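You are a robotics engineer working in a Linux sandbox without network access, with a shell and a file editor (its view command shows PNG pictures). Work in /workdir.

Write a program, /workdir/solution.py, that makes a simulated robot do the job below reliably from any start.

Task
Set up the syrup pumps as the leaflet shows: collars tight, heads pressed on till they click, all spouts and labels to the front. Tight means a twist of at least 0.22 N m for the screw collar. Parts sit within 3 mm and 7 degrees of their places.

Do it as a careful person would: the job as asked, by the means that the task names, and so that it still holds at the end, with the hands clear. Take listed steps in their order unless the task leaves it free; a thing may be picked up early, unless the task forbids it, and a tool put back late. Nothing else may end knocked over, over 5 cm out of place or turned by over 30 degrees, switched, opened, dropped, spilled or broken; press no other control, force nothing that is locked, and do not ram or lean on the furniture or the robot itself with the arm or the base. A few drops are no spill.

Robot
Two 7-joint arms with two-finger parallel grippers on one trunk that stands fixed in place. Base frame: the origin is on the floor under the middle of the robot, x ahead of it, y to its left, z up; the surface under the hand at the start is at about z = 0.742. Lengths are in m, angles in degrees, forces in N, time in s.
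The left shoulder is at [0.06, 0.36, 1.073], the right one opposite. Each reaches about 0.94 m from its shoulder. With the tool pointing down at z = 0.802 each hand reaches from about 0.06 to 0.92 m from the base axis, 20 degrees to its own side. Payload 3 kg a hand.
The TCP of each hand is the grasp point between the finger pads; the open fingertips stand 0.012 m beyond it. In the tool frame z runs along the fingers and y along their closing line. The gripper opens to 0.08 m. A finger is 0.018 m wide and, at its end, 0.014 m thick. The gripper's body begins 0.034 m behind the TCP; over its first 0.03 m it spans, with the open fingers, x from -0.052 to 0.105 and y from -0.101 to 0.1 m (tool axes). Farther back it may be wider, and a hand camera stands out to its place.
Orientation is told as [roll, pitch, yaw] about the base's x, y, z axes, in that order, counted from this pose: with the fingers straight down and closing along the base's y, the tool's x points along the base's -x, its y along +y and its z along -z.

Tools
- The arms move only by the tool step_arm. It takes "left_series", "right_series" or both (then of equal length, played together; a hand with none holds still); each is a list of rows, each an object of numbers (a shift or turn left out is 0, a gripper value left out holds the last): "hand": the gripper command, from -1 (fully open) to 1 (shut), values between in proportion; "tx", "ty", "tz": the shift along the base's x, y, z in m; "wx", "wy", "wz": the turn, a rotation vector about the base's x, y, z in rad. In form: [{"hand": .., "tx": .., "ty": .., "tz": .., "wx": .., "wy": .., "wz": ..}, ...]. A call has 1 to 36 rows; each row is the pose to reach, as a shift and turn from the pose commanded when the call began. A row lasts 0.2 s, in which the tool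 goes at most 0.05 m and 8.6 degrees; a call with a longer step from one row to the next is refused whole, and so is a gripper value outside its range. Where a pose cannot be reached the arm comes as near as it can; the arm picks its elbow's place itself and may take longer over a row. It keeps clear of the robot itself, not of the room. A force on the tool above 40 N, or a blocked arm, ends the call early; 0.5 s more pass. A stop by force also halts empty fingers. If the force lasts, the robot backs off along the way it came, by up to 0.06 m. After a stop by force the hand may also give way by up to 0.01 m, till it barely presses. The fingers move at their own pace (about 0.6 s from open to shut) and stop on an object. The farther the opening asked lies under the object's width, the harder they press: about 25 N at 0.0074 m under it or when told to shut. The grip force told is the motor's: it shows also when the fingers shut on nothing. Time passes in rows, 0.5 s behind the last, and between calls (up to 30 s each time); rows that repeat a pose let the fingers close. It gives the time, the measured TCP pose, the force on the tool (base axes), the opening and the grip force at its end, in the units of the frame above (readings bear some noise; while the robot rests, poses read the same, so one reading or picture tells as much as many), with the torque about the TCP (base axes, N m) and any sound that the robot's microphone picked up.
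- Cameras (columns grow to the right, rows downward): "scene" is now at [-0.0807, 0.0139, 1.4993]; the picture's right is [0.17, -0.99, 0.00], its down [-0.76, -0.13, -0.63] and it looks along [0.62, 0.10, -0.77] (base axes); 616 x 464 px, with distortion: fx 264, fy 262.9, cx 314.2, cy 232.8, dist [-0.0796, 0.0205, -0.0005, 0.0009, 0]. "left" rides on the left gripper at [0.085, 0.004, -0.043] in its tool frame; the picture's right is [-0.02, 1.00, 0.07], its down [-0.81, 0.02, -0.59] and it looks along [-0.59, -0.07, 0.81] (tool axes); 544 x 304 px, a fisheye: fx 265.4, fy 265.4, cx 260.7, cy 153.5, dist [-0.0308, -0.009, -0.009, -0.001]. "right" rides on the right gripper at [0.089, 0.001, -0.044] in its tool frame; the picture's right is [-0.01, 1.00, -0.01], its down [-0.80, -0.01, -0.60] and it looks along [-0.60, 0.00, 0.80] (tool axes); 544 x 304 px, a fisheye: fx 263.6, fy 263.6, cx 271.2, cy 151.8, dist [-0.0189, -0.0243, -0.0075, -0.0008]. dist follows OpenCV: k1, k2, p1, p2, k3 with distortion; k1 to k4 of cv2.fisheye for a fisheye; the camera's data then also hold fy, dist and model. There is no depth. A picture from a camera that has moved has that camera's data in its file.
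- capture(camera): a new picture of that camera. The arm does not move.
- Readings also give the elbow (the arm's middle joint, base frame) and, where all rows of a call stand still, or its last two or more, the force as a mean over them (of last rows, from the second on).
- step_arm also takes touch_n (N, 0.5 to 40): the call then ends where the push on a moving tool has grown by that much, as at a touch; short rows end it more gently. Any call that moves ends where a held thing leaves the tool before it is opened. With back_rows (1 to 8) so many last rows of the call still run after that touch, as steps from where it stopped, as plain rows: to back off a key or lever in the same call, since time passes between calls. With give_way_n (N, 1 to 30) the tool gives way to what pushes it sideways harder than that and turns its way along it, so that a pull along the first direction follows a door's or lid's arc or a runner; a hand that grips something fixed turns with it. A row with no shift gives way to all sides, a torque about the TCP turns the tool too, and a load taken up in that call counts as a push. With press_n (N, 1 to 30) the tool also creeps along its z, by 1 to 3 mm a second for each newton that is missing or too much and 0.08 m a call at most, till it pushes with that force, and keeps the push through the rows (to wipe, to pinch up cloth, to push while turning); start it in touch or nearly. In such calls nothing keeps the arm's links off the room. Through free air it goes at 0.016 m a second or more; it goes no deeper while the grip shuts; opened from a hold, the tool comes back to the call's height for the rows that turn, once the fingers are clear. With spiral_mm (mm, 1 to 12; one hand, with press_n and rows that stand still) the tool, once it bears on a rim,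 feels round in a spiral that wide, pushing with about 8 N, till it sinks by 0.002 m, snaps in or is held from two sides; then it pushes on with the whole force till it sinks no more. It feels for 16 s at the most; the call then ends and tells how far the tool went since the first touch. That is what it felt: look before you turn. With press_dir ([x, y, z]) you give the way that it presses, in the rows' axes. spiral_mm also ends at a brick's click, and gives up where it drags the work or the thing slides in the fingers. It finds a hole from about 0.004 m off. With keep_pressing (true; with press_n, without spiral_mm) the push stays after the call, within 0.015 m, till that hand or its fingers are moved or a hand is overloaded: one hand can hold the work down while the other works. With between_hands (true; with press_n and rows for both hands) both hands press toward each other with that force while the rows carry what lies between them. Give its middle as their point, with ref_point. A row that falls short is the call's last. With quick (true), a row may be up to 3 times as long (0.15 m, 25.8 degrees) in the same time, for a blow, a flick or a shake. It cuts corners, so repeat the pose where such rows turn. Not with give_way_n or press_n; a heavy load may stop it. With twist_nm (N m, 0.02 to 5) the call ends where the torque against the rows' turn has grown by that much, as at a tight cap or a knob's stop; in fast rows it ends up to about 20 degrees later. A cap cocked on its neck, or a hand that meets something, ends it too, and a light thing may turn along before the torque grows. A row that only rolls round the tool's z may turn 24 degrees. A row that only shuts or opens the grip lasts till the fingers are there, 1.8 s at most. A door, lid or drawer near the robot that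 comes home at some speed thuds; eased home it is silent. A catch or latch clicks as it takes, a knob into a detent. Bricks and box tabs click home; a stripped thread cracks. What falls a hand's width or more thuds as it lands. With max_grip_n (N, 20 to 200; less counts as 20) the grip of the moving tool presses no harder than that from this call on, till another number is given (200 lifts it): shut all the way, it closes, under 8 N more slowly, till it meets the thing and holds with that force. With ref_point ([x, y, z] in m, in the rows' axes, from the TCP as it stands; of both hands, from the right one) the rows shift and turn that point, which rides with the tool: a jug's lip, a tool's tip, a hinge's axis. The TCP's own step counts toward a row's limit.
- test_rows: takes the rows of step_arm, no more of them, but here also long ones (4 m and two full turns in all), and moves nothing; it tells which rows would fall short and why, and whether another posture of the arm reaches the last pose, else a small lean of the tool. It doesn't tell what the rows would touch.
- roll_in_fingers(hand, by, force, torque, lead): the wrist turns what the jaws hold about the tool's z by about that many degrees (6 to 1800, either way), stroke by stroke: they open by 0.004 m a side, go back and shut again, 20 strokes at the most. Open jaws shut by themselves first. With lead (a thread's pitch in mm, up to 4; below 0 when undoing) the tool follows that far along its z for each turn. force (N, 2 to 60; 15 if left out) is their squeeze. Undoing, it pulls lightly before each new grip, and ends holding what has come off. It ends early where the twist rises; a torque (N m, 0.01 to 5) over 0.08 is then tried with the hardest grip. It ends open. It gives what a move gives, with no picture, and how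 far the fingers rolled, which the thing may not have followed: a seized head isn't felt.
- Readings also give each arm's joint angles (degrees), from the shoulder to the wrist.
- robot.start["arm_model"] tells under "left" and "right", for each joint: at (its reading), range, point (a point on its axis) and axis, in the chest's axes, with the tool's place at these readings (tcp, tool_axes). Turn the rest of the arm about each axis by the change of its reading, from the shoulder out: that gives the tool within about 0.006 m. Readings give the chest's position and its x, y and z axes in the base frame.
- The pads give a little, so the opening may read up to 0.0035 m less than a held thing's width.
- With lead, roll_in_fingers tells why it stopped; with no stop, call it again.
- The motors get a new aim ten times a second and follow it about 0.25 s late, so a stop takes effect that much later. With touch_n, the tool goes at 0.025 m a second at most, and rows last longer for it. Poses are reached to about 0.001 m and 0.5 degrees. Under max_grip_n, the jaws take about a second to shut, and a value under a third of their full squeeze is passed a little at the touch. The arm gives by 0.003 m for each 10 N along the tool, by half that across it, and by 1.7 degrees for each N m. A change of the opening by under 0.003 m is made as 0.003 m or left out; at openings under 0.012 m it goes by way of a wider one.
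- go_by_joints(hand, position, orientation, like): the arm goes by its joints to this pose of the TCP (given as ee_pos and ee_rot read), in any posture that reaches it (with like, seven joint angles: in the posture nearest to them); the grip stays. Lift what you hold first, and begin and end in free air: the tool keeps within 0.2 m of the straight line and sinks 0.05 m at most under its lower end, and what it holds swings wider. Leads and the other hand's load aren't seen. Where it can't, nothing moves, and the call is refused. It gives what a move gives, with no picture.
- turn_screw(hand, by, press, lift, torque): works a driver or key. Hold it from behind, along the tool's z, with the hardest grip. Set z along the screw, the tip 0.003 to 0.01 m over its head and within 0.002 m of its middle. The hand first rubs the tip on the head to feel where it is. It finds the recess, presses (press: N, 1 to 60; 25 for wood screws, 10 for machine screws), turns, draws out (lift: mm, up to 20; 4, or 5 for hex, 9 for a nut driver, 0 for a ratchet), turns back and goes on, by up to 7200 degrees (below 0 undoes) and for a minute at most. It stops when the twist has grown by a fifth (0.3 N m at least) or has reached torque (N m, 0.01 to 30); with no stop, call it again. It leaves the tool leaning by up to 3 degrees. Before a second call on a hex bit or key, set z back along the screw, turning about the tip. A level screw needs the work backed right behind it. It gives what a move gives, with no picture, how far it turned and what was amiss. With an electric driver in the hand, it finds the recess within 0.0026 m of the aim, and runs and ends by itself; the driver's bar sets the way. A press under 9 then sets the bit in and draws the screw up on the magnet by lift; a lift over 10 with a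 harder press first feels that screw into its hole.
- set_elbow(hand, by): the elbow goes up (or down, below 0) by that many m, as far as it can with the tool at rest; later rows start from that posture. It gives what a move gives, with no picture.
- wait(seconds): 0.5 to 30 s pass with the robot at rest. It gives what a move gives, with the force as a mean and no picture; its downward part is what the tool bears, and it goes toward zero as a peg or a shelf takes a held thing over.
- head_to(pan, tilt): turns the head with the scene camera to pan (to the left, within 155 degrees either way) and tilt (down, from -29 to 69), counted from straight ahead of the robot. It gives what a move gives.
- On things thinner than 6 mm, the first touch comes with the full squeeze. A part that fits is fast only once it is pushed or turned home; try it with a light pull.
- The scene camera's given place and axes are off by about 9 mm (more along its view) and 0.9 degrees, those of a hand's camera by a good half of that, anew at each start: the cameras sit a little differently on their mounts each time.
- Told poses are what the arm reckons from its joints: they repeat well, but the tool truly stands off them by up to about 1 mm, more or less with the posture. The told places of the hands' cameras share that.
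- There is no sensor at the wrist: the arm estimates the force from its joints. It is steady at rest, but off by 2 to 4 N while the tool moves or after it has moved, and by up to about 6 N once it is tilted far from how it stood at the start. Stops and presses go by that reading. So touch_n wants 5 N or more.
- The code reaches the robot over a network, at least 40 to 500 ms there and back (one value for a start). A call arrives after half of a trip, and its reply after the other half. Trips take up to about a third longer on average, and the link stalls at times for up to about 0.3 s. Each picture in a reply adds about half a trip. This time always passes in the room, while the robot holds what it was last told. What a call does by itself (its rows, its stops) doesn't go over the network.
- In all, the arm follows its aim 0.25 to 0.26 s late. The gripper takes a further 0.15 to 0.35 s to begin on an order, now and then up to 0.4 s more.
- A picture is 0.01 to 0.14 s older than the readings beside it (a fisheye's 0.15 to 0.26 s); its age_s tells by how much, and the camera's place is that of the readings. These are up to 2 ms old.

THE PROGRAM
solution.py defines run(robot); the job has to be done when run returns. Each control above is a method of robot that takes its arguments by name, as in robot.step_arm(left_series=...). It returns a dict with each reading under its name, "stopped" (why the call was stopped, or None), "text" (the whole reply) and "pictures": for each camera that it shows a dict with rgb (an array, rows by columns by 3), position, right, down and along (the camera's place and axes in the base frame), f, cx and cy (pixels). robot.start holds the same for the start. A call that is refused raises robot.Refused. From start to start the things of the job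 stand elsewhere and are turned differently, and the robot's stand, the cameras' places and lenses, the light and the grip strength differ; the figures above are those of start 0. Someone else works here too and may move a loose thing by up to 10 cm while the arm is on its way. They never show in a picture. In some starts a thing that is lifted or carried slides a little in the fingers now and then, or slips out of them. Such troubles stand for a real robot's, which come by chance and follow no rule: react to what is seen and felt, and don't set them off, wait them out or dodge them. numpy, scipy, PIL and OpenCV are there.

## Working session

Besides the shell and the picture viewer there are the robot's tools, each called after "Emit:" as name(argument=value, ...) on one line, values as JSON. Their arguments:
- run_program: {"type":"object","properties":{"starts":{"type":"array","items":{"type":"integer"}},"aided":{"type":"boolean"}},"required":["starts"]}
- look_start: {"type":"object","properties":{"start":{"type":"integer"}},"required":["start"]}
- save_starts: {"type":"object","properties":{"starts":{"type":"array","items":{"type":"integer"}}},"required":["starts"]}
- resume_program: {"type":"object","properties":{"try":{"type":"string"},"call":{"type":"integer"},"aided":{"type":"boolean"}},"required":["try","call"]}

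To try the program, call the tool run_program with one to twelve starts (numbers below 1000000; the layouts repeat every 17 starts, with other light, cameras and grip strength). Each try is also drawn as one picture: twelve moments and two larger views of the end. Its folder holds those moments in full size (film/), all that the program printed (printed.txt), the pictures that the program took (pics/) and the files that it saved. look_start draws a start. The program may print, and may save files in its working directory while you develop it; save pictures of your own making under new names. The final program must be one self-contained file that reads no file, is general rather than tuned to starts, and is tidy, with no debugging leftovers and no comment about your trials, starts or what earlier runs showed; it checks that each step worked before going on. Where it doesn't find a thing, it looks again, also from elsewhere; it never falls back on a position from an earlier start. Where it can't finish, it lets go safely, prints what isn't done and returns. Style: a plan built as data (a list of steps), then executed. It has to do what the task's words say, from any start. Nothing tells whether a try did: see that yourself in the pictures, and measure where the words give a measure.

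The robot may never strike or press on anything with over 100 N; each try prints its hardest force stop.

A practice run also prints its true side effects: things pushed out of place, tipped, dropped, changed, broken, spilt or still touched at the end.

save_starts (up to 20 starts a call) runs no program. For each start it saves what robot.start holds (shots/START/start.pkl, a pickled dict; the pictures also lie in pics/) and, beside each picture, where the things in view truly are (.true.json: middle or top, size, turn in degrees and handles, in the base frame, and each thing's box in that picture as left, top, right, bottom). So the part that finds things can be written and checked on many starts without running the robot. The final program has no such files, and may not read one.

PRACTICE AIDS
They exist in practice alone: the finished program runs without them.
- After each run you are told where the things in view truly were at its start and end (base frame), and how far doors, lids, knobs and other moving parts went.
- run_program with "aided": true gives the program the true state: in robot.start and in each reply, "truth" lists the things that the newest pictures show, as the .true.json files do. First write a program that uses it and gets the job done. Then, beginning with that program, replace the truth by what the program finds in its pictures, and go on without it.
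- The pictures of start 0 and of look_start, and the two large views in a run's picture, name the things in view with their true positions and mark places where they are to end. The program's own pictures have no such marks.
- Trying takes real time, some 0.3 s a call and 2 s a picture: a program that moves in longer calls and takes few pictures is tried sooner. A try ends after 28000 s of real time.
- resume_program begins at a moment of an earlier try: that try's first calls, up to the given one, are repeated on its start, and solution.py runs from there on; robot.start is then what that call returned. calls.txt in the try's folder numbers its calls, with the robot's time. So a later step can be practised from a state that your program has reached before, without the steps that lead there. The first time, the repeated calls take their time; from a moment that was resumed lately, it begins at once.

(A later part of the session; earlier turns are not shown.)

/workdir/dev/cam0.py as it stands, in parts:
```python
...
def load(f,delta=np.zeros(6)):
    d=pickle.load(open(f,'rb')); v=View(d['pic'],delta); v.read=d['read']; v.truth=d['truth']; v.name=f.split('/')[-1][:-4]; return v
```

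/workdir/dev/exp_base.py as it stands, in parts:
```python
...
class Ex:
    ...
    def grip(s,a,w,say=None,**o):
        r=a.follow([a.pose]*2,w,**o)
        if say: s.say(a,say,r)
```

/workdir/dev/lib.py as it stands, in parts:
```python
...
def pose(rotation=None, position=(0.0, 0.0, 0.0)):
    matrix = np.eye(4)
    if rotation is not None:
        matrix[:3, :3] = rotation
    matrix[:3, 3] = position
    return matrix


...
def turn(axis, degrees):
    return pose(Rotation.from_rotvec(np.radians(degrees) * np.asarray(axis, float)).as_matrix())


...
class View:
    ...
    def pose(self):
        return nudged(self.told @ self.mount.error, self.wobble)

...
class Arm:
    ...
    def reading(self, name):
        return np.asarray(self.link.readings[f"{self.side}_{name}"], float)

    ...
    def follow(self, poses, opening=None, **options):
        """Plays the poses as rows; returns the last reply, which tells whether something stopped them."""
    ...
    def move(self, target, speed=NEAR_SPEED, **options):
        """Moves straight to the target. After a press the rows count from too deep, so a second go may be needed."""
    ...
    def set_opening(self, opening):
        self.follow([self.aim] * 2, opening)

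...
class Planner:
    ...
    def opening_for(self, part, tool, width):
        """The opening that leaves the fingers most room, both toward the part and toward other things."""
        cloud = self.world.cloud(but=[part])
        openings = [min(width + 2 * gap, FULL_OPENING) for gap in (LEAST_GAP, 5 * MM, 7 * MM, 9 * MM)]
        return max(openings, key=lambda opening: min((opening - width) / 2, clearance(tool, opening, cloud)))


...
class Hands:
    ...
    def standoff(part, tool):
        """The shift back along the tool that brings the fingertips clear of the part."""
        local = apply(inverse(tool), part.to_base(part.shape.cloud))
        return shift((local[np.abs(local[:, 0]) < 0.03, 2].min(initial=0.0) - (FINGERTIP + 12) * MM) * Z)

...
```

```bash
cd /workdir && dev/e <<'E'
sub('70', '''        """Opens the fingers and draws them back from the load."""
        part, arm.load = arm.load, None
        arm.set_opening(self.planner.opening_for(part, arm.pose, max(arm.opening, arm.grip.width)))
        arm.move(arm.pose @ self.standoff(part, arm.pose))
''', '''        """Opens the fingers, rocks them loose if a pad clings to the load, and draws them back from it."""
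        part, arm.load = arm.load, None
        arm.set_opening(self.planner.opening_for(part, arm.pose, max(arm.opening, arm.grip.width)))
        for axis, angle in ((Z, 3), (Y, 3), (Z, 5), (Y, 5)):
            if abs(arm.reading("wrist_force") @ arm.pose[:3, 1]) > CLINGING_FORCE:
                arm.follow([arm.aim @ turn(axis, angle * step) for step in (1, 2, 3, 2, 1, 0, -1, -2, -3, -2, -1, 0)])
        arm.move(arm.pose @ self.standoff(part, arm.pose))
''')
sub('70', 'SPIRAL_FORCE, CLICK_FORCE = 8, 30', 'SPIRAL_FORCE, CLINGING_FORCE, CLICK_FORCE = 8, 8, 30')
E
cat src/35_search.py src/40_world.py
```

```text
# ---------------------------------------------------------------------------------------------- searching

def colour_volume(views, colour, blockers, grid):
    """How well all the views that see a grid point agree on the colour there."""
    total, weight = np.zeros(grid.shape[:-1], np.float32), np.zeros(grid.shape[:-1], np.float32)
    for view in views:
        pixels, inside = view.project(grid)
        distance = np.linalg.norm(grid[inside] - view.eye, axis=-1)
        maps = np.dstack([np.sqrt(view.colours[colour]), view.depth_map(blockers, colour)])
        likeness, free = view.sample(maps, pixels[inside]).T
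        seen = (distance < free) * 0.3 / np.maximum(distance, 0.2)
        total[inside] += seen * likeness
        weight[inside] += seen
    return (total / (weight + 0.15)) ** 3


def probe_points(body, margin, count=70):
    """Points just inside and well outside the body, for telling its colour from its surroundings."""
    shape = body.shape
    inner, around = (body.to_base(shape.skin + depth * shape.skin_normals) for depth in (-1.5 * MM, margin))
    low, high = inner[:, 2].min() - 2 * MM, inner[:, 2].max() + 2 * MM
    around = around[(around[:, 2] > low) & (around[:, 2] < high)]
    for drop in np.arange(0, high - low, margin):
        around = around[body.distance(around - drop * Z) > 0.7 * margin]
    picker = np.random.default_rng(0)
    return picker.choice(inner, count), picker.choice(around, count)


def search(body, rests, yaws, views, blockers, region, cell):
    """Likely poses of the body with their scores, best first: rest poses, turned and shifted within the region."""
    probes = [probe_points(body.at(rest), max(6 * MM, 1.7 * cell)) for rest in rests]
    everything = np.vstack([points for both in probes for points in both])
    pad = int(np.linalg.norm(everything[:, :2], axis=1).max() / cell) + 2
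    floor, storey = everything[:, 2].min(), 1.5 * cell
    xs, ys = (np.arange(low - pad * cell, high + pad * cell, cell) for low, high in zip(*region))
    zs = np.arange(floor, everything[:, 2].max() + storey, storey)
    grid = np.stack(np.meshgrid(zs, xs, ys, indexing="ij"), -1)[..., [1, 2, 0]].astype(np.float32)
    volume = colour_volume(views, body.colour, blockers, grid)
    width, length = len(xs) - 2 * pad, len(ys) - 2 * pad
    found = []
    for rest, (inner, around) in zip(rests, probes):
        scores = np.zeros((len(yaws), width, length), np.float32)
        for score, yaw in zip(scores, yaws):
            for points, gather in ((inner, np.add), (around, np.subtract)):
                cells = (apply(turn(Z, yaw), points) - floor * Z) / (cell, cell, storey) + (pad, pad, 0)
                for i, j, k in cells.round().astype(int):
                    gather(score, volume[k, i:i + width, j:j + length], out=score)
        best = scores.max(0) / len(inner)
        peaks = np.argwhere((best == ndimage.maximum_filter(best, 9)) & (best > 0.04))
        found += [(best[i, j], shift((xs[i + pad], ys[j + pad], 0)) @ turn(Z, yaws[scores[:, i, j].argmax()]) @ rest)
                  for i, j in peaks]
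    return sorted(found, key=lambda entry: -entry[0])


def colour_contrast(body, places, views, others):
    """For each place, how much more the views show the body's colour within it than around it."""
    probes = body.to_model(np.stack(probe_points(body, 8 * MM)))
    likeness = colour_volume(views, body.colour, others, np.stack([body.at(p).to_base(probes) for p in places]))
    return likeness.mean(2) @ (1, -1)


def nearest_views(views, body, others, count=6):
    points = body.to_base(body.shape.cloud[::len(body.shape.cloud) // 20])
    return sorted(views, key=lambda view: -view.unhidden(points, others).mean()
                  / np.linalg.norm(view.eye - body.middle))[:count]


# ---------------------------------------------------------------------------------------------- the work area

NOMINAL_TABLE, NOMINAL_SCALE = 0.742, 0.97
WORK_AREA = np.array([(0.2, -0.62), (1.02, 0.8)])

# For each kind: the search grid (mm), the yaws to try, and the ways it can rest as (roll, pitch, mm above the table).
SEARCHES = {
    "rack": (8, range(-88, 92, 4), [(0, 0, 0)]),
    "leaflet foot": (8, range(-45, 48, 3), [(0, 0, 0)]),
    "stand": (8, range(-90, 90, 5), [(0, 0, 0)]),
    "holder": (5, range(-90, 90, 3), [(0, 0, 0)]),
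    "board": (6, range(-90, 90, 5), [(0, 0, 0)]),
    "trough": (4, range(-90, 90, 3), [(0, 0, 0)]),
    "plate": (3, range(-90, 90, 10), [(0, 0, 5), (0, 90, 0), (0, 90, 15)]),
    "bottle": (6, range(0, 360, 10), [(0, 0, 0), (0, 90, 0)]),
    "stem": (4, range(0, 360, 6), [(0, 0, 6), (0, 83, 0), (0, 105, 0)]),
    "collar": (4, range(0, 180, 15), [(0, 0, 0), (0, 90, 0)]),
    "head": (3, range(0, 360, 5), [(0, 0, 0), (0, 0, 12), (0, 15, 0), (0, 15, 12), (0, -12, 12),
                                   (75, 0, 0), (-75, 0, 0), (180, 0, 0)]),
}

# The heights of the print on the front face and of a plain patch beside it (mm), and the turns that change nothing
# but the print's place.
PRINTS = {"bottle": ((52, 80), (36, 44), [turn(Z, angle) for angle in (0, 90, 180, 270)]),
          "plate": ((21.5, 27.5), (31.5, 34.5), [pose(), turn(Z, 180), turn(X, 180), turn(Y, 180)])}

# The merits from which a thing counts as found in a search, and as confirmed by close views.
FOUND, CONFIRMED = 0.1, 0.22


class World:
    """What is known of the table and the things on it."""

    def __init__(self):
        self.table, self.table_slack, self.scale = NOMINAL_TABLE, 10 * MM, NOMINAL_SCALE
        self.outline = self.bare = None
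        self.known = []

    def bodies(self, *kinds, but=()):
        return [body for body in self.known if (not kinds or body.kind in kinds) and body not in but]

    def new_body(self, kind):
        return Body(kind, shape_of(kind), shift(self.table * Z), self.scale, COLOURS[kind])

    def resize(self, factor, rise):
        for body in self.known:
            body.scale *= factor
            body.pose = shift(((body.pose[2, 3] - self.table) * (factor - 1) + rise) * Z) @ body.pose
        self.scale *= factor
        self.table += rise

    def cloud(self, but=()):
        """Points all over the known things."""
        return np.vstack([np.empty((0, 3))] + [body.to_base(body.shape.cloud) for body in self.bodies(but=but)])

    def distance_field(self, but=()):
        """A function that tells how far points are from the table and from the things near them."""
        tree = KDTree(self.cloud(but)[::3])
        return lambda points: np.minimum(tree.query(points, distance_upper_bound=0.08)[0], points[..., 2] - self.table)

    def headroom(self, points, but=()):
        """How far each point lies above the height at which it can pass over everything near it."""
        cell, corner, cloud = 0.01, np.array([-0.5, -1.2]), self.cloud(but)
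        heights = np.full((240, 240), self.table + (0.125 if len(self.bodies("stem")) == 3 else 0.175))
        np.maximum.at(heights, tuple(((cloud[:, :2] - corner) / cell).astype(int).T), cloud[:, 2])
        cells = np.moveaxis(((points[..., :2] - corner) / cell).astype(int), -1, 0)
        return points[..., 2] - ndimage.maximum_filter(heights, 7)[tuple(cells)] - 0.02

    def resting(self, body, roll, pitch, height):
        """The body's pose when it rests this way over the base's origin."""
        tipped = body.at(turn(Y, pitch) @ turn(X, roll))
        lowest = tipped.corners[:, 2].min()
        return shift((*-tipped.middle[:2], self.table + height * MM * body.scale - lowest)) @ tipped.pose

    def find_table(self, views):
        """Notes the outline of the table top, and points in the midst of its bare stretches."""
        grid = np.stack(np.meshgrid(np.arange(0.1, 1.3, 0.01), np.arange(-0.8, 1.0, 0.01), [self.table]), -1)[:, :, 0]
        bare = ndimage.binary_opening(colour_volume(views, "table", [], grid) > 0.15, np.ones((5, 5)))
        patches = ndimage.label(bare)[0]
        large = (np.bincount(patches.ravel()) > 200)[patches] & bare
        if not large.any():
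            raise Trouble("the table top is not in sight")
        self.outline = ConvexHull(grid[large, :2]).equations
        self.bare = grid[ndimage.distance_transform_edt(large) > 3]

    def inside_table(self, points, front=True):
        """How far each point lies within the table's edges, with or without the edge that faces the robot."""
        edges = self.outline[front | (self.outline[:, 0] > -0.7)]
        return -(points[..., :2] @ edges[:, :2].T + edges[:, 2]).max(-1)

    def off_the_walls(self, tools):
        """At which of the poses the hand and the wrist keep away from whatever stands round the table."""
        points = np.stack([tools[..., :3, 3] - back * tools[..., :3, 2] for back in (0, 0.25)])
        return self.inside_table(points, front=False).min(0) > 0.05

    def free_places(self, body):
        """Poses in which the body can be put down with room round it: upright, or lying as it does."""
        cloud = self.cloud(but=[body])[::7]
        apart = np.linalg.norm(self.bare[:, None, :2] - cloud[:, :2], axis=2) - 0.06 * (cloud[:, 2] > self.table + 0.04)
        room = np.minimum(apart.min(1), self.inside_table(self.bare)) - body.shape.radius
        merit = np.minimum(room, 0.04) - 0.15 * np.linalg.norm(self.bare[:, :2] - (0.52, 0), axis=1)
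        spots = []
        for point in self.bare[np.argsort(-merit)]:
            if len(spots) < 5 and all(np.linalg.norm(point - spot) > 0.07 for spot in spots):
                spots.append(point)
        rests = [self.resting(body, *SEARCHES[body.kind][2][body.kind == "stem"][:2], 0)]
        if body.pose[2, 2] < 0.8:
            rests.append(self.resting(body, *roll_pitch_yaw(body.pose)[:2], 0))
        return [shift(spot * (1, 1, 0)) @ turn(Z, yaw) @ rest
                for spot in spots for yaw in range(0, 360, 30) for rest in rests]

    def candidates(self, kind, views, count, region=WORK_AREA, but=()):
        """The places on the table where the colours suggest a thing of this kind."""
        body, (cell, yaws, rests) = self.new_body(kind), SEARCHES[kind]
        rests = [self.resting(body, *rest) for rest in rests]
        found = search(body, rests, yaws, views, self.bodies(but=but), region, cell * MM)
        chosen = []
        for trial in (body.at(place) for _, place in found):
            crowd = sum(gap_between(trial.pose, other.pose)[0] < 0.03 for other in chosen)
            if len(chosen) < count and crowd < min(len(rests), 4) and self.inside_table(trial.middle) > -0.01:
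                chosen.append(trial)
        return [trial.at(trial.pose @ turn(Z, spin)) for trial in chosen
                for spin in ((0, 30, 60) if kind == "bottle" and trial.pose[2, 2] > 0.9 else (0,))]

    def stock_places(self, kind, views, but=()):
        """The places in the stem stand or the plate holder where a thing of this kind may be."""
        body = self.new_body(kind)
        if kind == "stem":
            return [body.at(stand.pose @ shift(np.array([0, y, STAND_FOOT]) * MM * self.scale))
                    for stand in self.bodies("stand") for y in (-STAND_PITCH, 0, STAND_PITCH)]
        places = [holder.pose @ shift(np.array([0, y, HOLDER_FOOT]) * MM * self.scale)
                  for holder in self.bodies("holder") for y in range(-96, 97, 8)]
        if kind != "plate" or not places:
            return []
        scores = colour_contrast(body, places, views, self.bodies(but=but))
        return [body.at(places[i]) for i in np.flatnonzero(scores > 0.4 * scores.max())]

    def best_of(self, trials, views, count=1, but=()):
        """Fits the trials to the views and returns the best ones that don't overlap anything."""
        others, merits, chosen = self.bodies(but=but), {}, []
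        for trial in trials:
            near = nearest_views(views, trial, others)
            edges = settle(trial, near, others)
            merits[trial] = edges * np.sqrt(max(colour_contrast(trial, [trial.pose], near, others)[0], 0))
        for trial in sorted(trials, key=merits.get, reverse=True):
            inner = probe_points(trial, 6 * MM)[0]
            if (merits[trial] > max([FOUND] + [0.5 * merits[best] for best in chosen])
                    and all(np.mean(other.distance(inner) < -2 * MM) < 0.2 for other in others)
                    and all(np.mean(other.distance(inner) < 2 * MM) < 0.2 for other in chosen)):
                chosen.append(trial)
        return chosen[:count]

    def gather(self, kind, count, views):
        """Adds things of this kind until so many are known; returns whether they are."""
        for attempt in range(count + 1):
            missing = count - len(self.bodies(kind))
            if missing:
                trials = self.candidates(kind, views, 6 + 4 * missing) if attempt else self.stock_places(kind, views)
                self.known += self.best_of(trials, views, missing)
        return len(self.bodies(kind)) == count

    def start_from(self, rack, views):
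        """Calibrates from scratch on this guess of the rack's place; returns how well the views then agree."""
        self.table, self.scale, self.known = rack.pose[2, 3], rack.scale, [rack.at(rack.pose)]
        for view in views:
            view.wobble, view.mount.error = np.zeros(6), pose()
        calibrate(self, views, self.known, (20, 14, 10, 7, 5, 4, 3))
        return fit(self.known[0], views, [], STILL_SLACK, (3, 3))

    def find_rack(self, views):
        """Forgets all things and looks for the rack; returns whether it is found."""
        self.table, self.table_slack, self.scale, self.known = NOMINAL_TABLE, 10 * MM, NOMINAL_SCALE, []
        learn_table_tint(views, self.table)
        self.find_table(views)
        merits = {rack.at(place): self.start_from(rack.at(place), views)
                  for rack in self.candidates("rack", views, 10) for place in (rack.pose, rack.pose @ turn(Z, 180))}
        return bool(merits) and self.start_from(max(merits, key=merits.get), views) > 0.38

    def find_leaflet(self, views):
        """The leaflet stands behind the rack and has a size of its own."""
        region = np.array([(self.bodies("rack")[0].pose[0, 3] + 0.05, -0.3), (1.15, 0.8)])
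        trials = [replace(self.new_body("leaflet"), pose=foot.pose, scale=scale)
                  for foot in self.candidates("leaflet foot", views, 3, region)
                  for scale in np.arange(0.88, 1.14, 0.04)]
        merits = [fit(trial, nearest_views(views, trial, self.known), self.known, 4 * LEVEL_SLACK,
                      (24, 24, 16, 16, 10, 8)) for trial in trials]
        return [trials[np.argmax(merits)]] if trials and max(merits) > 0.3 else []

    def tint_of(self, body, views, but=()):
        points, others = probe_points(body, 6 * MM, 200)[0], self.bodies(but=[body, *but])
        logs = np.vstack([colour_logs(view.sample(view.image, view.project(points)[0]))[view.unhidden(points, others)]
                          - view.mount.table_tint for view in nearest_views(views, body, others)])
        strength = np.linalg.norm(logs[:, :2], axis=1)
        return np.median(logs[strength >= np.percentile(strength, 40)], axis=0)

    def tell_flavours(self, three, views):
        for body in three:
            body.tint = self.tint_of(body, views)
        for body, flavour in zip(three, flavours_of([body.tint for body in three])):
            body.flavour = flavour

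    def find_again(self, part, views, region):
        """Looks for the part within the region, and for the other parts that have left their places there."""
        lost = [part] + [body for body in self.bodies(*GRIPS, but=[part]) if not body.fast
                         and np.all(body.middle[:2] == np.clip(body.middle[:2], *region))
                         and table_shows_through(body, views, self.bodies(but=[body]), share=0.15)]
        while lost:
            body = lost[0]
            trials = self.stock_places(body.kind, views, lost) + self.candidates(body.kind, views, 12, region, lost)
            found = self.best_of(trials, views, sum(other.kind == body.kind for other in lost), lost)
            if body.tint is not None:
                found.sort(key=lambda trial: np.linalg.norm(self.tint_of(trial, views, lost) - body.tint))
            if found:
                body.pose, body.fallen = found[0].pose, False
            lost.pop(0).steady = False

    def open_points(self, body):
        """Points on the body that no other thing encloses."""
        points = body.to_base(body.shape.cloud[::len(body.shape.cloud) // 60])
        free = np.min([other.distance(points) for other in self.bodies(but=[body])], axis=0) > 0
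        return points[free] if free.sum() > 3 else points

    def confirm(self, body, views, least=CONFIRMED):
        """Whether the views show the body where it is thought to be; if so, they refine its pose a little."""
        others, still, moved = self.bodies(but=[body]), body.at(body.pose), body.at(body.pose)
        merit = fit(still, views, others, STILL_SLACK, NEAR)
        if merit < least or table_shows_through(still, views, others):
            return False
        if settle(moved, views, others) > merit + 0.15 and still.distance(moved.corners).max() > 7 * MM:
            return False
        body.pose = still.pose
        return True

    def remeasure(self, body, views):
        """Fits a body that may have moved by a little; returns whether the views show it."""
        others, seen = self.bodies(but=[body]), body.at(body.pose)
        body.steady = settle(seen, views, others) > CONFIRMED and not table_shows_through(seen, views, others)
        if body.steady:
            body.pose = seen.pose
        return body.steady


def table_shows_through(body, views, others, share=0.015):
    """Whether the views show bare table where the body should be."""
    points = probe_points(body, 6 * MM, 400)[0]
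    bare = np.concatenate([view.sample(view.colours["table"], view.project(points)[0])[view.unhidden(points, others)]
                           for view in views])
    return bare.sum() > share * max(len(bare), 200)


def faces_of(body):
    """The body turned in each way that changes nothing but the place of its print."""
    middle = shift(body.scale * body.shape.middle)
    return [body.at(body.pose @ middle @ turned @ inverse(middle)) for turned in PRINTS[body.kind][2]]


def print_patches(body):
    """Grids of points on the body's print, and on a plain patch of the same face."""
    grids = [np.meshgrid(body.shape.low[0] / MM, np.linspace(-17, 17, 68), np.linspace(*heights, 6))
             for heights in PRINTS[body.kind][:2]]
    return body.to_base(np.moveaxis(grids, 1, -1)[:, :, 0] * MM)


def label_score(view, colours, seen):
    """A label is paler than the bottle beside it."""
    vivid = np.linalg.norm((colour_logs(colours) - view.mount.table_tint)[..., :2] - 0.1, axis=-1)
    printed, plain = np.average(vivid, (1, 2), seen)
    return rises(printed / plain, 1, 0.5)


def lettering_score(colours):
    """Letters show as stripes along their line."""
    line = np.log(colours[0, ..., 2] + 20).mean(1)
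    fine, coarse = (ndimage.gaussian_filter1d(line, blur, mode="nearest") for blur in (1.5, 6))
    return rises(np.std(fine - coarse), 0.015, 0.042)


def print_score(body, views, others):
    """How surely the print is where the model has it (0 to 1); unseen, it is less likely to be upside down."""
    points, weight = print_patches(body), 0.2
    total = weight * (0.5 if body.pose[2, 2] > -0.5 else 0.3)
    for view in views:
        sight = view.eye - points[0].mean((0, 1))
        clarity = (-unit(sight) @ body.pose[:3, 0] - 0.38) / np.linalg.norm(sight)
        if clarity > 0:
            seen = view.unhidden(points.reshape(-1, 3), others, 1.5 * MM).reshape(points.shape[:-1])
            if seen.mean((1, 2)).min() > (0.9 if body.kind == "plate" else 0.6):
                colours = view.sample(view.image, view.project(points)[0])
                score = lettering_score(colours) if body.kind == "plate" else label_score(view, colours, seen)
                total, weight = total + clarity * score, weight + clarity
    return total / weight


def flavours_of(tints):
    """Berry is the reddest of three tints, and honey the yellower and brighter of the other two."""
    berry = np.argmax(np.dot(tints, (1, -1, 0)))
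    maple, honey = (i for i in np.argsort(np.dot(tints, (-2, 1, 1.5))) if i != berry)
    names = {berry: "berry", maple: "maple", honey: "honey"}
    return [names[i] for i in range(3)]


def leaflet_panel(leaflet, rows=60, columns=120):
    """A grid of points over the leaflet's last panel, which shows the station from above."""
    across, up = np.meshgrid(np.linspace(-8, -198, columns), np.linspace(0.32, 0.01, rows))
    return leaflet.to_base(np.stack([144 * up, across, 265 * up], -1) * MM)


def read_leaflet(leaflet, view):
    """The flavours from left to right, or None if the drawing does not show clearly."""
    logs = colour_logs(view.sample(view.image, view.project(leaflet_panel(leaflet))[0]))
    logs -= np.median(logs[logs[..., 2] > np.percentile(logs[..., 2], 70)], axis=0)
    ink = ndimage.binary_opening(logs[..., 2] < -0.2, np.ones((5, 5)))
    rows, columns = np.flatnonzero(ink.mean(1) > 0.3), np.flatnonzero(ink.mean(0) > 0.4)
    if not (35 < len(rows) < 56 and 62 < len(columns) < 88):
        return None
    bottles = logs[rows[len(rows) // 12:len(rows) * 5 // 12]][:, columns[5:-5]]
    tints = []
    for bottle in np.array_split(bottles, 3, axis=1):
        strength = np.linalg.norm(bottle[..., :2], axis=-1) * np.exp(bottle[..., 2])
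        tints.append(bottle[strength >= np.percentile(strength, 80)].mean(0))
    return flavours_of(tints) if np.linalg.norm(np.array(tints)[:, :2], axis=1).min() > 0.12 else None
```

```bash
cd /workdir && cat src/55_planning.py; cat dev/log.py
```

```text
# ---------------------------------------------------------------------------------------------- grasp planning

def directions(axis, first, angles):
    return [apply(turn(axis, angle), first) for angle in angles]


# Where each kind can be held: the point between the pads (mm), the closing directions, the width (mm), how far
# the point lies beyond the TCP (mm), a cost, and how far above its seat the part is let go in this grip (mm;
# inf: the grip is no good for seating it).
GRIPS = {
    "trough": [((x, 0, 14), [X], 3, 6.5, 2, 0) for x in (-24.4, 24.4)]
    + [((0, y, 13), [X], 51.8, 7.5, 0, 0) for y in (-BAY_PITCH / 2, BAY_PITCH / 2)],
    "plate": [((0, 0, 24), [Y], 51.6, 5, 0, 0), ((0, 0, 33), [X], 5.2, 7.5, 2, 6.5)]
    + [((0, 0, z), [Y], 51.6, depth, 1, 0) for z in (10, 18.6) for depth in (10.7, 13)],
    "bottle": [((0, 0, 119.5), [X, Y], 56, -30, 0, 0), ((0, 0, 112), directions(Z, Y, (0, 45, 90, 135)), 32.2, 5, 2, 0)]
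    + [((s * 16 * axis[1], s * 16 * axis[0], 82), [axis], 56, 4, 1, 0) for axis in (X, Y) for s in (-1, 1)],
    "stem": [((0, 0, 132), directions(Z, Y, range(0, 180, 30)), 14.6, 2, 0, 0)],
    "collar": [((0, 0, z), directions(Z, Y, range(0, 180, 30)), 43.6, 7, 0, 0) for z in (16, 4.6)],
    "head": [((0, 0, 23.3), [Y], 33, 2, 0, 0), ((0, 0, 23.3), directions(Z, Y, (-35, 35)), 33, 2, 1, 0)]
    + [((x, 0, 18), directions(X, Y, (0, 75, 105)), 7.4, 5, 2, np.inf) for x in (-40, -58)],
}
LEAST_GAP, LEAST_ROOM, AWKWARD = 3.5 * MM, 1.2 * MM, 6.0


@dataclass(eq=False)
class Grip:
    """A way to hold a part. tool is the TCP's pose in the part's frame; in a rough grip the part may turn."""
    tool: np.ndarray
    width: float
    cost: float = 0.0
    drop: float = 0.0
    rough: bool = False


@dataclass
class Leg:
    """One arm takes the part in this grip and brings it to this pose."""
    arm: Arm
    grip: Grip
    place: np.ndarray


def clearance(tool, opening, cloud):
    """How near the gripper comes to the cloud, up to 20 mm."""
    local = apply(inverse(tool), cloud)
    local = local[(local[:, 2] < 0.032) & (np.abs(local[:, :2]).max(1) < 0.135)]
    return gripper_shape(round(opening / MM)).distance(local).min(initial=0.02)


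def gripper_cloud(tools, opening=FULL_OPENING):
    """Points all over the gripper, for one pose or for each of many."""
    tools = np.asarray(tools)
    return gripper_shape(round(opening / MM)).cloud @ tools[..., :3, :3].swapaxes(-1, -2) + tools[..., None, :3, 3]


@lru_cache(None)
def grips_of(kind, scale):
    """Each listed way to hold the part, from every direction in which the gripper gets there."""
    cloud, grips = scale * shape_of(kind).cloud, []
    for point, axes, width, depth, cost, drop in GRIPS[kind]:
        for axis, side, tilt in itertools.product(axes, (0, 180), range(0, 360, 15)):
            tool = (shift(np.array(point) * MM * scale) @ swing(Y, axis) @ turn(Z, side) @ turn(Y, tilt) @ DOWN
                    @ shift(-depth * MM * Z))
            grip = Grip(tool, width * MM * scale, cost, drop * MM)
            if clearance(tool, grip.width + 2 * LEAST_GAP, cloud) > 2 * MM:
                grips.append(grip)
    return grips


def rough_grip(part, x, y, z, yaw, lean, roll):
    """The grip with the fingertips' lower edge at this point (mm, from the part's middle), if it would hold."""
    tool = (shift(part.middle + np.array([x, y, z]) * MM) @ turn(Z, yaw) @ turn(X, roll) @ turn(Y, lean)
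            @ shift(np.array([np.clip(-lean, -9, 9), 0, FINGERTIP]) * MM) @ DOWN)
    tool = inverse(part.pose) @ tool
    skin = apply(inverse(tool), part.scale * part.shape.skin)
    between = np.abs(skin - 3 * MM * Z)[:, ::2].max(1) < 9 * MM
    if not between.any():
        return None
    across, facing = skin[between, 1], part.shape.skin_normals[between] @ tool[:3, 1]
    low, high = across.min(), across.max()
    square = min(facing[across > high - 3 * MM].max(), -facing[across < low + 3 * MM].min())
    tool, opening = tool @ shift((low + high) / 2 * Y), high - low + 2 * LEAST_GAP
    if square < 0.8 or opening > FULL_OPENING or clearance(tool, opening, part.scale * part.shape.cloud) < 1 * MM:
        return None
    bite = FINGERTIP * MM - skin[between, 2].min()
    cost = 15 * (1 - square) + 50 * abs(skin[:, 0].mean()) + 2 * rises(bite, 6 * MM, 2 * MM)
    return Grip(tool, high - low, cost, rough=True)


class Planner:
    """Chooses the arm and the grip for bringing a part somewhere, with a change of grip on the way if need be."""

    def __init__(self, world, arms):
        self.world, self.arms = world, arms
        self.troubled = []

    @contextmanager
    def trying(self, tool):
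        """Notes the tool's pose as one to avoid if the work there runs into trouble."""
        self.troubled.append(tool)
        yield
        self.troubled.pop()

    def costs(self, part, places, grips, aloft=False):
        """How awkward it is for each arm to hold the part at each place in each grip (inf: impossible)."""
        table, cloud, distances = self.world.table, self.world.cloud([part]), self.world.distance_field([part])
        tools = (np.array(places)[:, None] @ np.array([grip.tool for grip in grips])).reshape(-1, 4, 4)
        openings = np.tile([grip.width + 2 * LEAST_GAP for grip in grips], len(places))
        lowest = [part.at(place).corners[:, 2].min() for place in places]
        lifts = np.repeat(np.maximum(table + 0.195 - np.array(lowest), 0.02), len(grips))
        _, firsts, copies = np.unique(np.column_stack([tools.reshape(-1, 16), openings]).round(4) + 0.0, axis=0,
                                      return_index=True, return_inverse=True)
        tools, openings, lifts = tools[firsts], openings[firsts], lifts[firsts]
        costs = np.full((len(self.arms), len(tools)), np.inf)
        for cost, arm in zip(costs, self.arms):
            inward = -arm.outward * tools[:, 1, 2]
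            tried = np.flatnonzero((tools[:, 2, 2] < 0.1) & (inward > (0.45 if aloft else -0.8)))
            lifted = tools[tried] + lifts[tried, None, None] * (shift(Z) - pose())
            spare = np.min([arm.spare(tools[tried], distances), arm.spare(tools[tried] @ shift(-0.06 * Z)),
                            arm.spare(lifted)], axis=0)
            cost[tried] = np.where(spare > 4, 1.5 * rises(spare, 30, 4), np.inf)
        for i in np.flatnonzero(np.isfinite(costs).any(0)):
            above_table = gripper_cloud(tools[i], openings[i])[:, 2].min() > table + 0.5 * MM
            room = clearance(tools[i], openings[i], cloud) if above_table else 0.0
            lean = 0.0 if aloft else angle_between(tools[i, :3, 2], -Z)
            costs[:, i] += 2 * rises(room, 10 * MM, 0) ** 2 + lean / 12 if room > LEAST_ROOM else np.inf
        costs += 4 * ~self.world.off_the_walls(tools)
        for offsets in (inverse(tool) @ tools for tool in self.troubled):
            costs += 2 * ((np.linalg.norm(offsets[:, :3, 3], axis=1) < 0.015) & (offsets.trace(0, 1, 2) > 3.85))
        return costs[:, copies.ravel()].reshape(len(self.arms), len(places), len(grips))

    def seating_costs(self, part, goals, grips):
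        """As costs, for the poses at which the part is let go."""
        costs = np.full((len(self.arms), len(goals), len(grips)), np.inf)
        for drop in {grip.drop for grip in grips} - {np.inf}:
            same = [i for i, grip in enumerate(grips) if grip.drop == drop]
            costs[..., same] = self.costs(part, [shift(drop * Z) @ goal for goal in goals], [grips[i] for i in same])
        return costs

    def direct(self, part, grips, costs, places):
        """The cheapest single leg, if there is one; a long way for the joints adds to the cost."""
        legs = []
        for index in np.argsort(costs, axis=None)[:min(60, np.isfinite(costs).sum())]:
            arm, place, grip = np.unravel_index(index, costs.shape)
            leg = Leg(self.arms[arm], grips[grip], places[place])
            first, last = leg.arm.kinematics.solve([part.pose @ leg.grip.tool, leg.place @ leg.grip.tool])[0]
            legs.append((costs.flat[index] + np.abs(last - first).max() / 8, leg))
        return [min(legs, key=lambda entry: entry[0])[1]] if legs else []

    def handed_over(self, part, grips, taking, leaving, places):
        """The cheapest two legs with a handover in the air between them, if there are any."""
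        firsts, seconds = (np.argsort(cost.min((0, 1)))[:min(60, np.isfinite(cost.min((0, 1))).sum())]
                           for cost in (taking, leaving))
        if not len(firsts) or not len(seconds):
            return []
        stops = [shift((0.5, 0, self.world.table + 0.36)) @ turn(Z, yaw) @ pose(rotation)
                 @ shift(-part.scale * part.shape.middle)
                 for rotation in Rotation.create_group("I").as_matrix() for yaw in (0, 25, 50)]
        giving = self.costs(part, stops, [grips[i] for i in firsts], aloft=True) + taking[..., firsts]
        getting = self.costs(part, stops, [grips[i] for i in seconds], aloft=True) + leaving.min(1)[:, None, seconds]
        room = np.array([[clearance(grips[j].tool, grips[j].width + 4 * LEAST_GAP,
                                    gripper_cloud(grips[i].tool, grips[i].width + 2 * LEAST_GAP))
                          for j in seconds] for i in firsts])
        totals = giving[..., None] + getting[::-1, :, None] + np.where(room > 4 * MM, -150 * room, np.inf)
        if np.isinf(totals.min()):
            return []
        giver, stop, first, second = np.unravel_index(totals.argmin(), totals.shape)
        place = places[leaving[1 - giver, :, seconds[second]].argmin()]
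        return [Leg(self.arms[giver], grips[firsts[first]], stops[stop]),
                Leg(self.arms[1 - giver], grips[seconds[second]], place)]

    def pulled_clear(self, part, rests):
        """A leg to one of the rests in any grip that gets at the part. Random grips are varied toward more room."""
        cloud, distances = self.world.cloud([part]), self.world.distance_field([part])
        picker = np.random.default_rng(len(self.troubled))
        points = (picker.choice(part.to_base(part.shape.cloud), 3000) - part.middle) / MM
        trials, found = np.hstack([points, picker.uniform(-1, 1, (3000, 3)) * (180, 50, 15)]), []
        for _ in range(7):
            fresh = [(trial, grip) for trial in trials for grip in [rough_grip(part, *trial)] if grip]
            tools = np.array([part.pose @ grip.tool for _, grip in fresh]).reshape(-1, 4, 4)
            for i in np.flatnonzero(np.max([arm.spare(tools, distances) for arm in self.arms], 0) > 8):
                opening = fresh[i][1].width + 2 * LEAST_GAP
                room = min(clearance(tools[i], opening, cloud), 2.5 * MM,
                           gripper_cloud(tools[i], opening)[:, 2].min() - self.world.table + 1.5 * MM)
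                found.append((fresh[i][1].cost - 2 * room / MM, *fresh[i]))
            found.sort(key=lambda entry: entry[0])
            best = list({(entry[1][3] // 30, entry[1][4] // 30): entry for entry in reversed(found)}.values())
            best = sorted(best, key=lambda entry: entry[0])[:12]
            if not best:
                return []
            trials = np.repeat([trial for _, trial, _ in best], 80, axis=0)
            trials += picker.normal(size=trials.shape) * picker.uniform(size=(len(trials), 1)) * (6, 6, 2, 12, 8, 4)
        grips = [grip for _, _, grip in best]
        taking = self.costs(part, [part.pose], grips) + [grip.cost for grip in grips]
        return self.direct(part, grips, taking + self.costs(part, shift(15 * MM * Z) @ rests, grips), rests)

    def legs(self, part, goals):
        """The legs to one of the goals, or else to a place on the table where the part can be taken anew.

        Also returns whether they end at a goal."""
        grips = grips_of(part.kind, part.scale)
        own = np.array([grip.cost for grip in grips])
        taking = self.costs(part, [part.pose], grips) + own
        seating = self.seating_costs(part, goals, grips)
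        if (taking + seating).min() < AWKWARD:
            return self.direct(part, grips, taking + seating, goals), True
        rests = self.world.free_places(part)
        resting = self.costs(part, rests, grips)
        onward = (resting + own + seating.min(1, keepdims=True)).min((0, 2), keepdims=True)
        if (taking + resting + onward).min() < (2 * taking + seating).min() - 2:
            return self.direct(part, grips, taking + resting + onward, rests), False
        legs = (self.direct(part, grips, taking + seating, goals)
                or self.handed_over(part, grips, taking, seating + own, goals))
        if legs:
            return legs, True
        legs = (self.handed_over(part, grips, taking, resting + own + onward, rests)
                or self.direct(part, grips, taking + resting, rests) or self.pulled_clear(part, rests))
        if not legs:
            raise Impasse(f"the fingers can't get at the {part.kind}")
        return legs, False

    def opening_for(self, part, tool, width):
        """The opening that leaves the fingers most room, both toward the part and toward other things."""
        cloud = self.world.cloud(but=[part])
        openings = [min(width + 2 * gap, FULL_OPENING) for gap in (LEAST_GAP, 5 * MM, 7 * MM, 9 * MM)]
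        return max(openings, key=lambda opening: min((opening - width) / 2, clearance(tool, opening, cloud)))


# ---- development logging
import re, pickle, time, traceback
np.set_printoptions(suppress=True, precision=4, linewidth=200)
LOG = []; TRUTH = {}; _out = open('log.txt', 'w'); _print = print; SNAPS = []
def note(*a): _print(f'[{len(LOG)}]', *a, file=_out, flush=True)
def print(*a):
    note('##', *a)
    if not str(a[0]).startswith(('seat', 'tigh', 'press', 'check')): _print(*[str(x)[:150] for x in a])
def _err(b):
    c = [t for t in TRUTH.get('t') or [] if t['name'].endswith(b.kind) and (not b.flavour or b.flavour in t['name'])]
    if not c: return ''
    t = min(c, key=lambda t: np.linalg.norm(b.middle - t['centre'])); per = {'trough': 180, 'stem': 1e-9, 'collar': 1e-9}.get(b.kind, 360)
    return 'err %.1f %.1f %.1f yaw %.0f tilt %.0f/%.0f' % (*(b.middle - t['centre']) * 1e3, (heading(-b.pose[:3, 1]) - t['yaw'] + per / 2) % per - per / 2, angle_between(b.pose[:3, 2], Z), t['tilt'])
def _wrap(owner, name, after=None, before=None):
    old = globals()[name] if owner is None else getattr(owner, name)
    def new(*a, **k):
        if before: before(*a, **k)
        r = old(*a, **k)
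        if after: after(r, *a, **k)
        return r
    globals().__setitem__(name, new) if owner is None else setattr(owner, name, new)
def _called(r, s, name, **k):
    d = dict(r)
    if d.get('pictures'): d['pictures'] = {c: {**p, 'rgb': cv2.imencode('.png', np.asarray(p['rgb'], np.uint8))[1]} for c, p in d['pictures'].items()}
    d.pop('arm_model', None); d['text'] = '\n'.join(l for l in d['text'].split('\n') if 'hardest press' not in l and not l.startswith(('left', 'right', 'chest', 'head pan', 't:', 'truth', 'stops so far', 'the hardest', 'hardest')))
    LOG.append((name, k, d))
    if name == 'capture': TRUTH['t'] = r.get('truth')
    h = k.get('hand') or ('left' if 'left_series' in k else 'right')
    if d['text'].strip() and name not in ('capture', 'wait'): note('   ', name, h, np.array(r[h + '_ee_pos']), 'F', r[h + '_wrist_force'], re.sub(r' \(.*asked; the commanded.*got', ' touch', d['text']).replace('\n', ' | ')[:110])
_wrap(Link, 'call', _called)
_wrap(Arm, 'picture', lambda v, a: setattr(v, 'call', len(LOG)))
M = []; _wrap(None, 'fit', lambda r, *a, **k: M.append(round(r, 2)))
def _snap(tag, w, part, views): SNAPS.append((len(LOG), tag, [(b.kind, b.flavour, b.pose, b.scale, b.steady, b.fast) for b in w.known], w.known.index(part) if part in w.known else None, [v.call for v in views], {k: w.known.index(b) for j in JOBS for k, b in j.chosen.items()}, len(STEPS) - 1))
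def _soft(owner, name, text, views):
    old = getattr(owner, name)
    def new(s, *a, **k):
        part = a[0].load if isinstance(a[0], Arm) else a[0]; p0 = part.pose; _snap(name, getattr(s, 'world', s), part, views(*a)); M.clear(); r = None
        try:
            r = old(s, *a, **k); return r
        finally: note('  ', name, r if r is not None else '', text(part), 'moved %.1f %.1f' % (gap_between(p0, part.pose)[0] * 1e3, gap_between(p0, part.pose)[1]), _err(part))
    setattr(owner, name, new)
_m = lambda p: ' '.join(map(str, M[:3])) + (f' max {max(M)}' if len(M) > 3 else '')
_wrap(None, 'print_score', lambda r, *a: M.append(round(r, 2))); _wrap(None, 'table_shows_through', lambda r, b, *a, **k: r and note('   table shows through', b.kind))
_soft(World, 'confirm', _m, lambda b, v: v); _soft(World, 'remeasure', _m, lambda b, v: v); _soft(Hands, 'measure_load', _m, lambda a, *d: [type('V', (), {'call': len(LOG) + 1})]); _soft(Rig, 'find_print', lambda p: ' '.join(map(str, M[-4:])), lambda b, v: v)
_soft(Rig, 'search_for', lambda p: '', lambda b, v, r: v); _wrap(Rig, 'search_for', lambda r, s, p, *a: note('   ->', p.middle.round(3)))
_wrap(Planner, 'legs', lambda r, s, p, *a, **k: note('   legs', [(l.arm.side, round(l.grip.width * 1e3), round(l.grip.cost, 1), 'rough' if l.grip.rough else 'lean', round(angle_between((l.place @ l.grip.tool)[:3, 2], -Z)), l.place[:3, 3].round(3).tolist()) for l in r[0]], r[1], 'from', p.middle.round(3)))
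JOBS = []; STEPS = []; _wrap(Job, '__init__', lambda r, s, rig: JOBS.append(s))
class Budget(BaseException): pass
LIMIT = [450, 2400]; BEGAN = [0]
def _step(s, step): STEPS.append(step); BEGAN[0] = len(LOG); _snap('step', s.world, None, []); note('STEP', step, 't', round(s.rig.link.readings['t']), 'cpu', round(time.process_time()))
_wrap(Job, 'carry_out', before=_step); _wrap(Job, 'recover', lambda r, s, step: (_snap('recovered', s.world, None, []), note('   recovered')))
_wrap(Hands, 'lower', lambda r, s, a, g: note('   lowered', ((a.load.pose - g)[:3, 3] * 1e3).round(1)))
TQ = []; _wrap(Arm, 'roll', lambda r, a, *n: TQ.append(f'{np.mean(r):.2f}'))
_sound = Hands.sound
def _sounded(a, d):
    r = _sound(a, d); c = min(RIGS[0].world.bodies('stem'), key=lambda b: np.linalg.norm(b.middle - a.pose[:3, 3])); note('   sounded %.1f over the stem foot' % ((r - c.pose[2, 3]) * 1e3 / c.scale)); return r
Hands.sound = staticmethod(_sounded)
_wind = Hands.wind_up
def _wound(a): TQ.clear(); r = _wind(a); note('   wind_up %.2f:' % r, *TQ); return r
Hands.wind_up = staticmethod(_wound)
_call = Link.call
def _refusable(s, name, **k):
    if LIMIT and (len(LOG) - BEGAN[0] > LIMIT[0] or len(LOG) > LIMIT[1]): LIMIT.clear(); raise RuntimeError('dev budget')
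    try: return _call(s, name, **k)
    except Refusal as e: REFUSED.append(len(LOG)); note('   REFUSED', k.get('hand'), np.round(k.get('position', 0), 2), str(e)[:90]); raise
Link.call = _refusable; REFUSED = []
RIGS = []; _wrap(Rig, '__init__', lambda r, s, robot: RIGS.append(s))
def _surveyed(r, s):
    w = s.world; T = {}
    for n, k, d in LOG:
        for t in d.get('truth') or []: T[t['name'], tuple(np.round(t['centre'], 2))] = t
    TRUTH['t'] = list(T.values()); note('table', round(w.table, 4), [t['foot_top_z'][0] for t in T.values() if 'bottle' in t['name']][:1], 'scale', round(w.scale, 3)); _snap('survey', w, None, [])
    for b in w.known: note('  ', b.flavour or '', b.kind, b.middle.round(3), _err(b))
_wrap(Rig, 'survey', _surveyed)
_run = run
def run(robot):
    try: _run(robot)
    except Exception: print(traceback.format_exc()[-140:]); note(traceback.format_exc())
    finally:
        r = RIGS[0]; note('END cpu', round(time.process_time()))
        pickle.dump({'start': dict(robot.start), 'log': LOG, 'snaps': SNAPS, 'world': (r.world.table, r.world.scale, r.world.outline, r.world.bare), 'homes': [a.home for a in r.arms], 'refused': REFUSED, 'mounts': {a.side: (a.mount.error, a.mount.table_tint) for a in r.arms}}, open('log.pkl', 'wb'))
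```

```bash
cd /workdir; for d in runs/019* runs/020* runs/021*; do echo $d $(stat -c %y $d/log.txt | cut -c12-19) $(stat -c %w $d | cut -c12-19) $(tail -1 $d/log.txt); done; ls -la --time-style=full-iso tmp/src_ctx5 | head -3; nproc
```

```text
runs/019_start0 19:31:05 19:18:09 [368] END cpu 214
runs/019_start3 19:45:39 19:18:09 [818] END cpu 128
runs/019_start5 19:38:53 19:18:12 [566] END cpu 150
runs/019_start8 19:32:59 19:18:09 [424] END cpu 269
runs/020_start0 20:59:06 20:04:03 [1234] END cpu 184
runs/020_start1 21:49:34 20:03:57 [3035] END cpu 672
runs/020_start2 22:37:09 20:03:30 [4693] END cpu 1574
runs/020_start4 20:48:54 20:03:30 [1009] END cpu 170
runs/020_start6 21:00:30 20:03:25 [1307] END cpu 181
runs/020_start7 20:51:22 20:03:30 [1061] END cpu 155
runs/020_start8 21:12:45 20:04:03 [2015] END cpu 464
runs/020_start9 20:50:29 20:04:04 [1031] END cpu 167
runs/021_start10 23:23:18 22:56:15 [959] END cpu 197
runs/021_start11 22:57:21 22:55:43 [39] END cpu 24
runs/021_start12 22:57:38 22:55:44 [39] END cpu 28
runs/021_start13 22:57:12 22:55:44 [41] END cpu 16
runs/021_start14 23:24:31 22:55:41 [1004] END cpu 289
runs/021_start15 23:26:15 22:56:15 [1012] END cpu 194
runs/021_start16 23:30:06 22:56:15 [1403] END cpu 300
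total 136
drwxr-xr-x 2 agent agent  4096 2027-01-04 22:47:02.446002043 +0000 .
drwxr-xr-x 5 agent agent  4096 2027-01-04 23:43:46.027038628 +0000 ..
2
```

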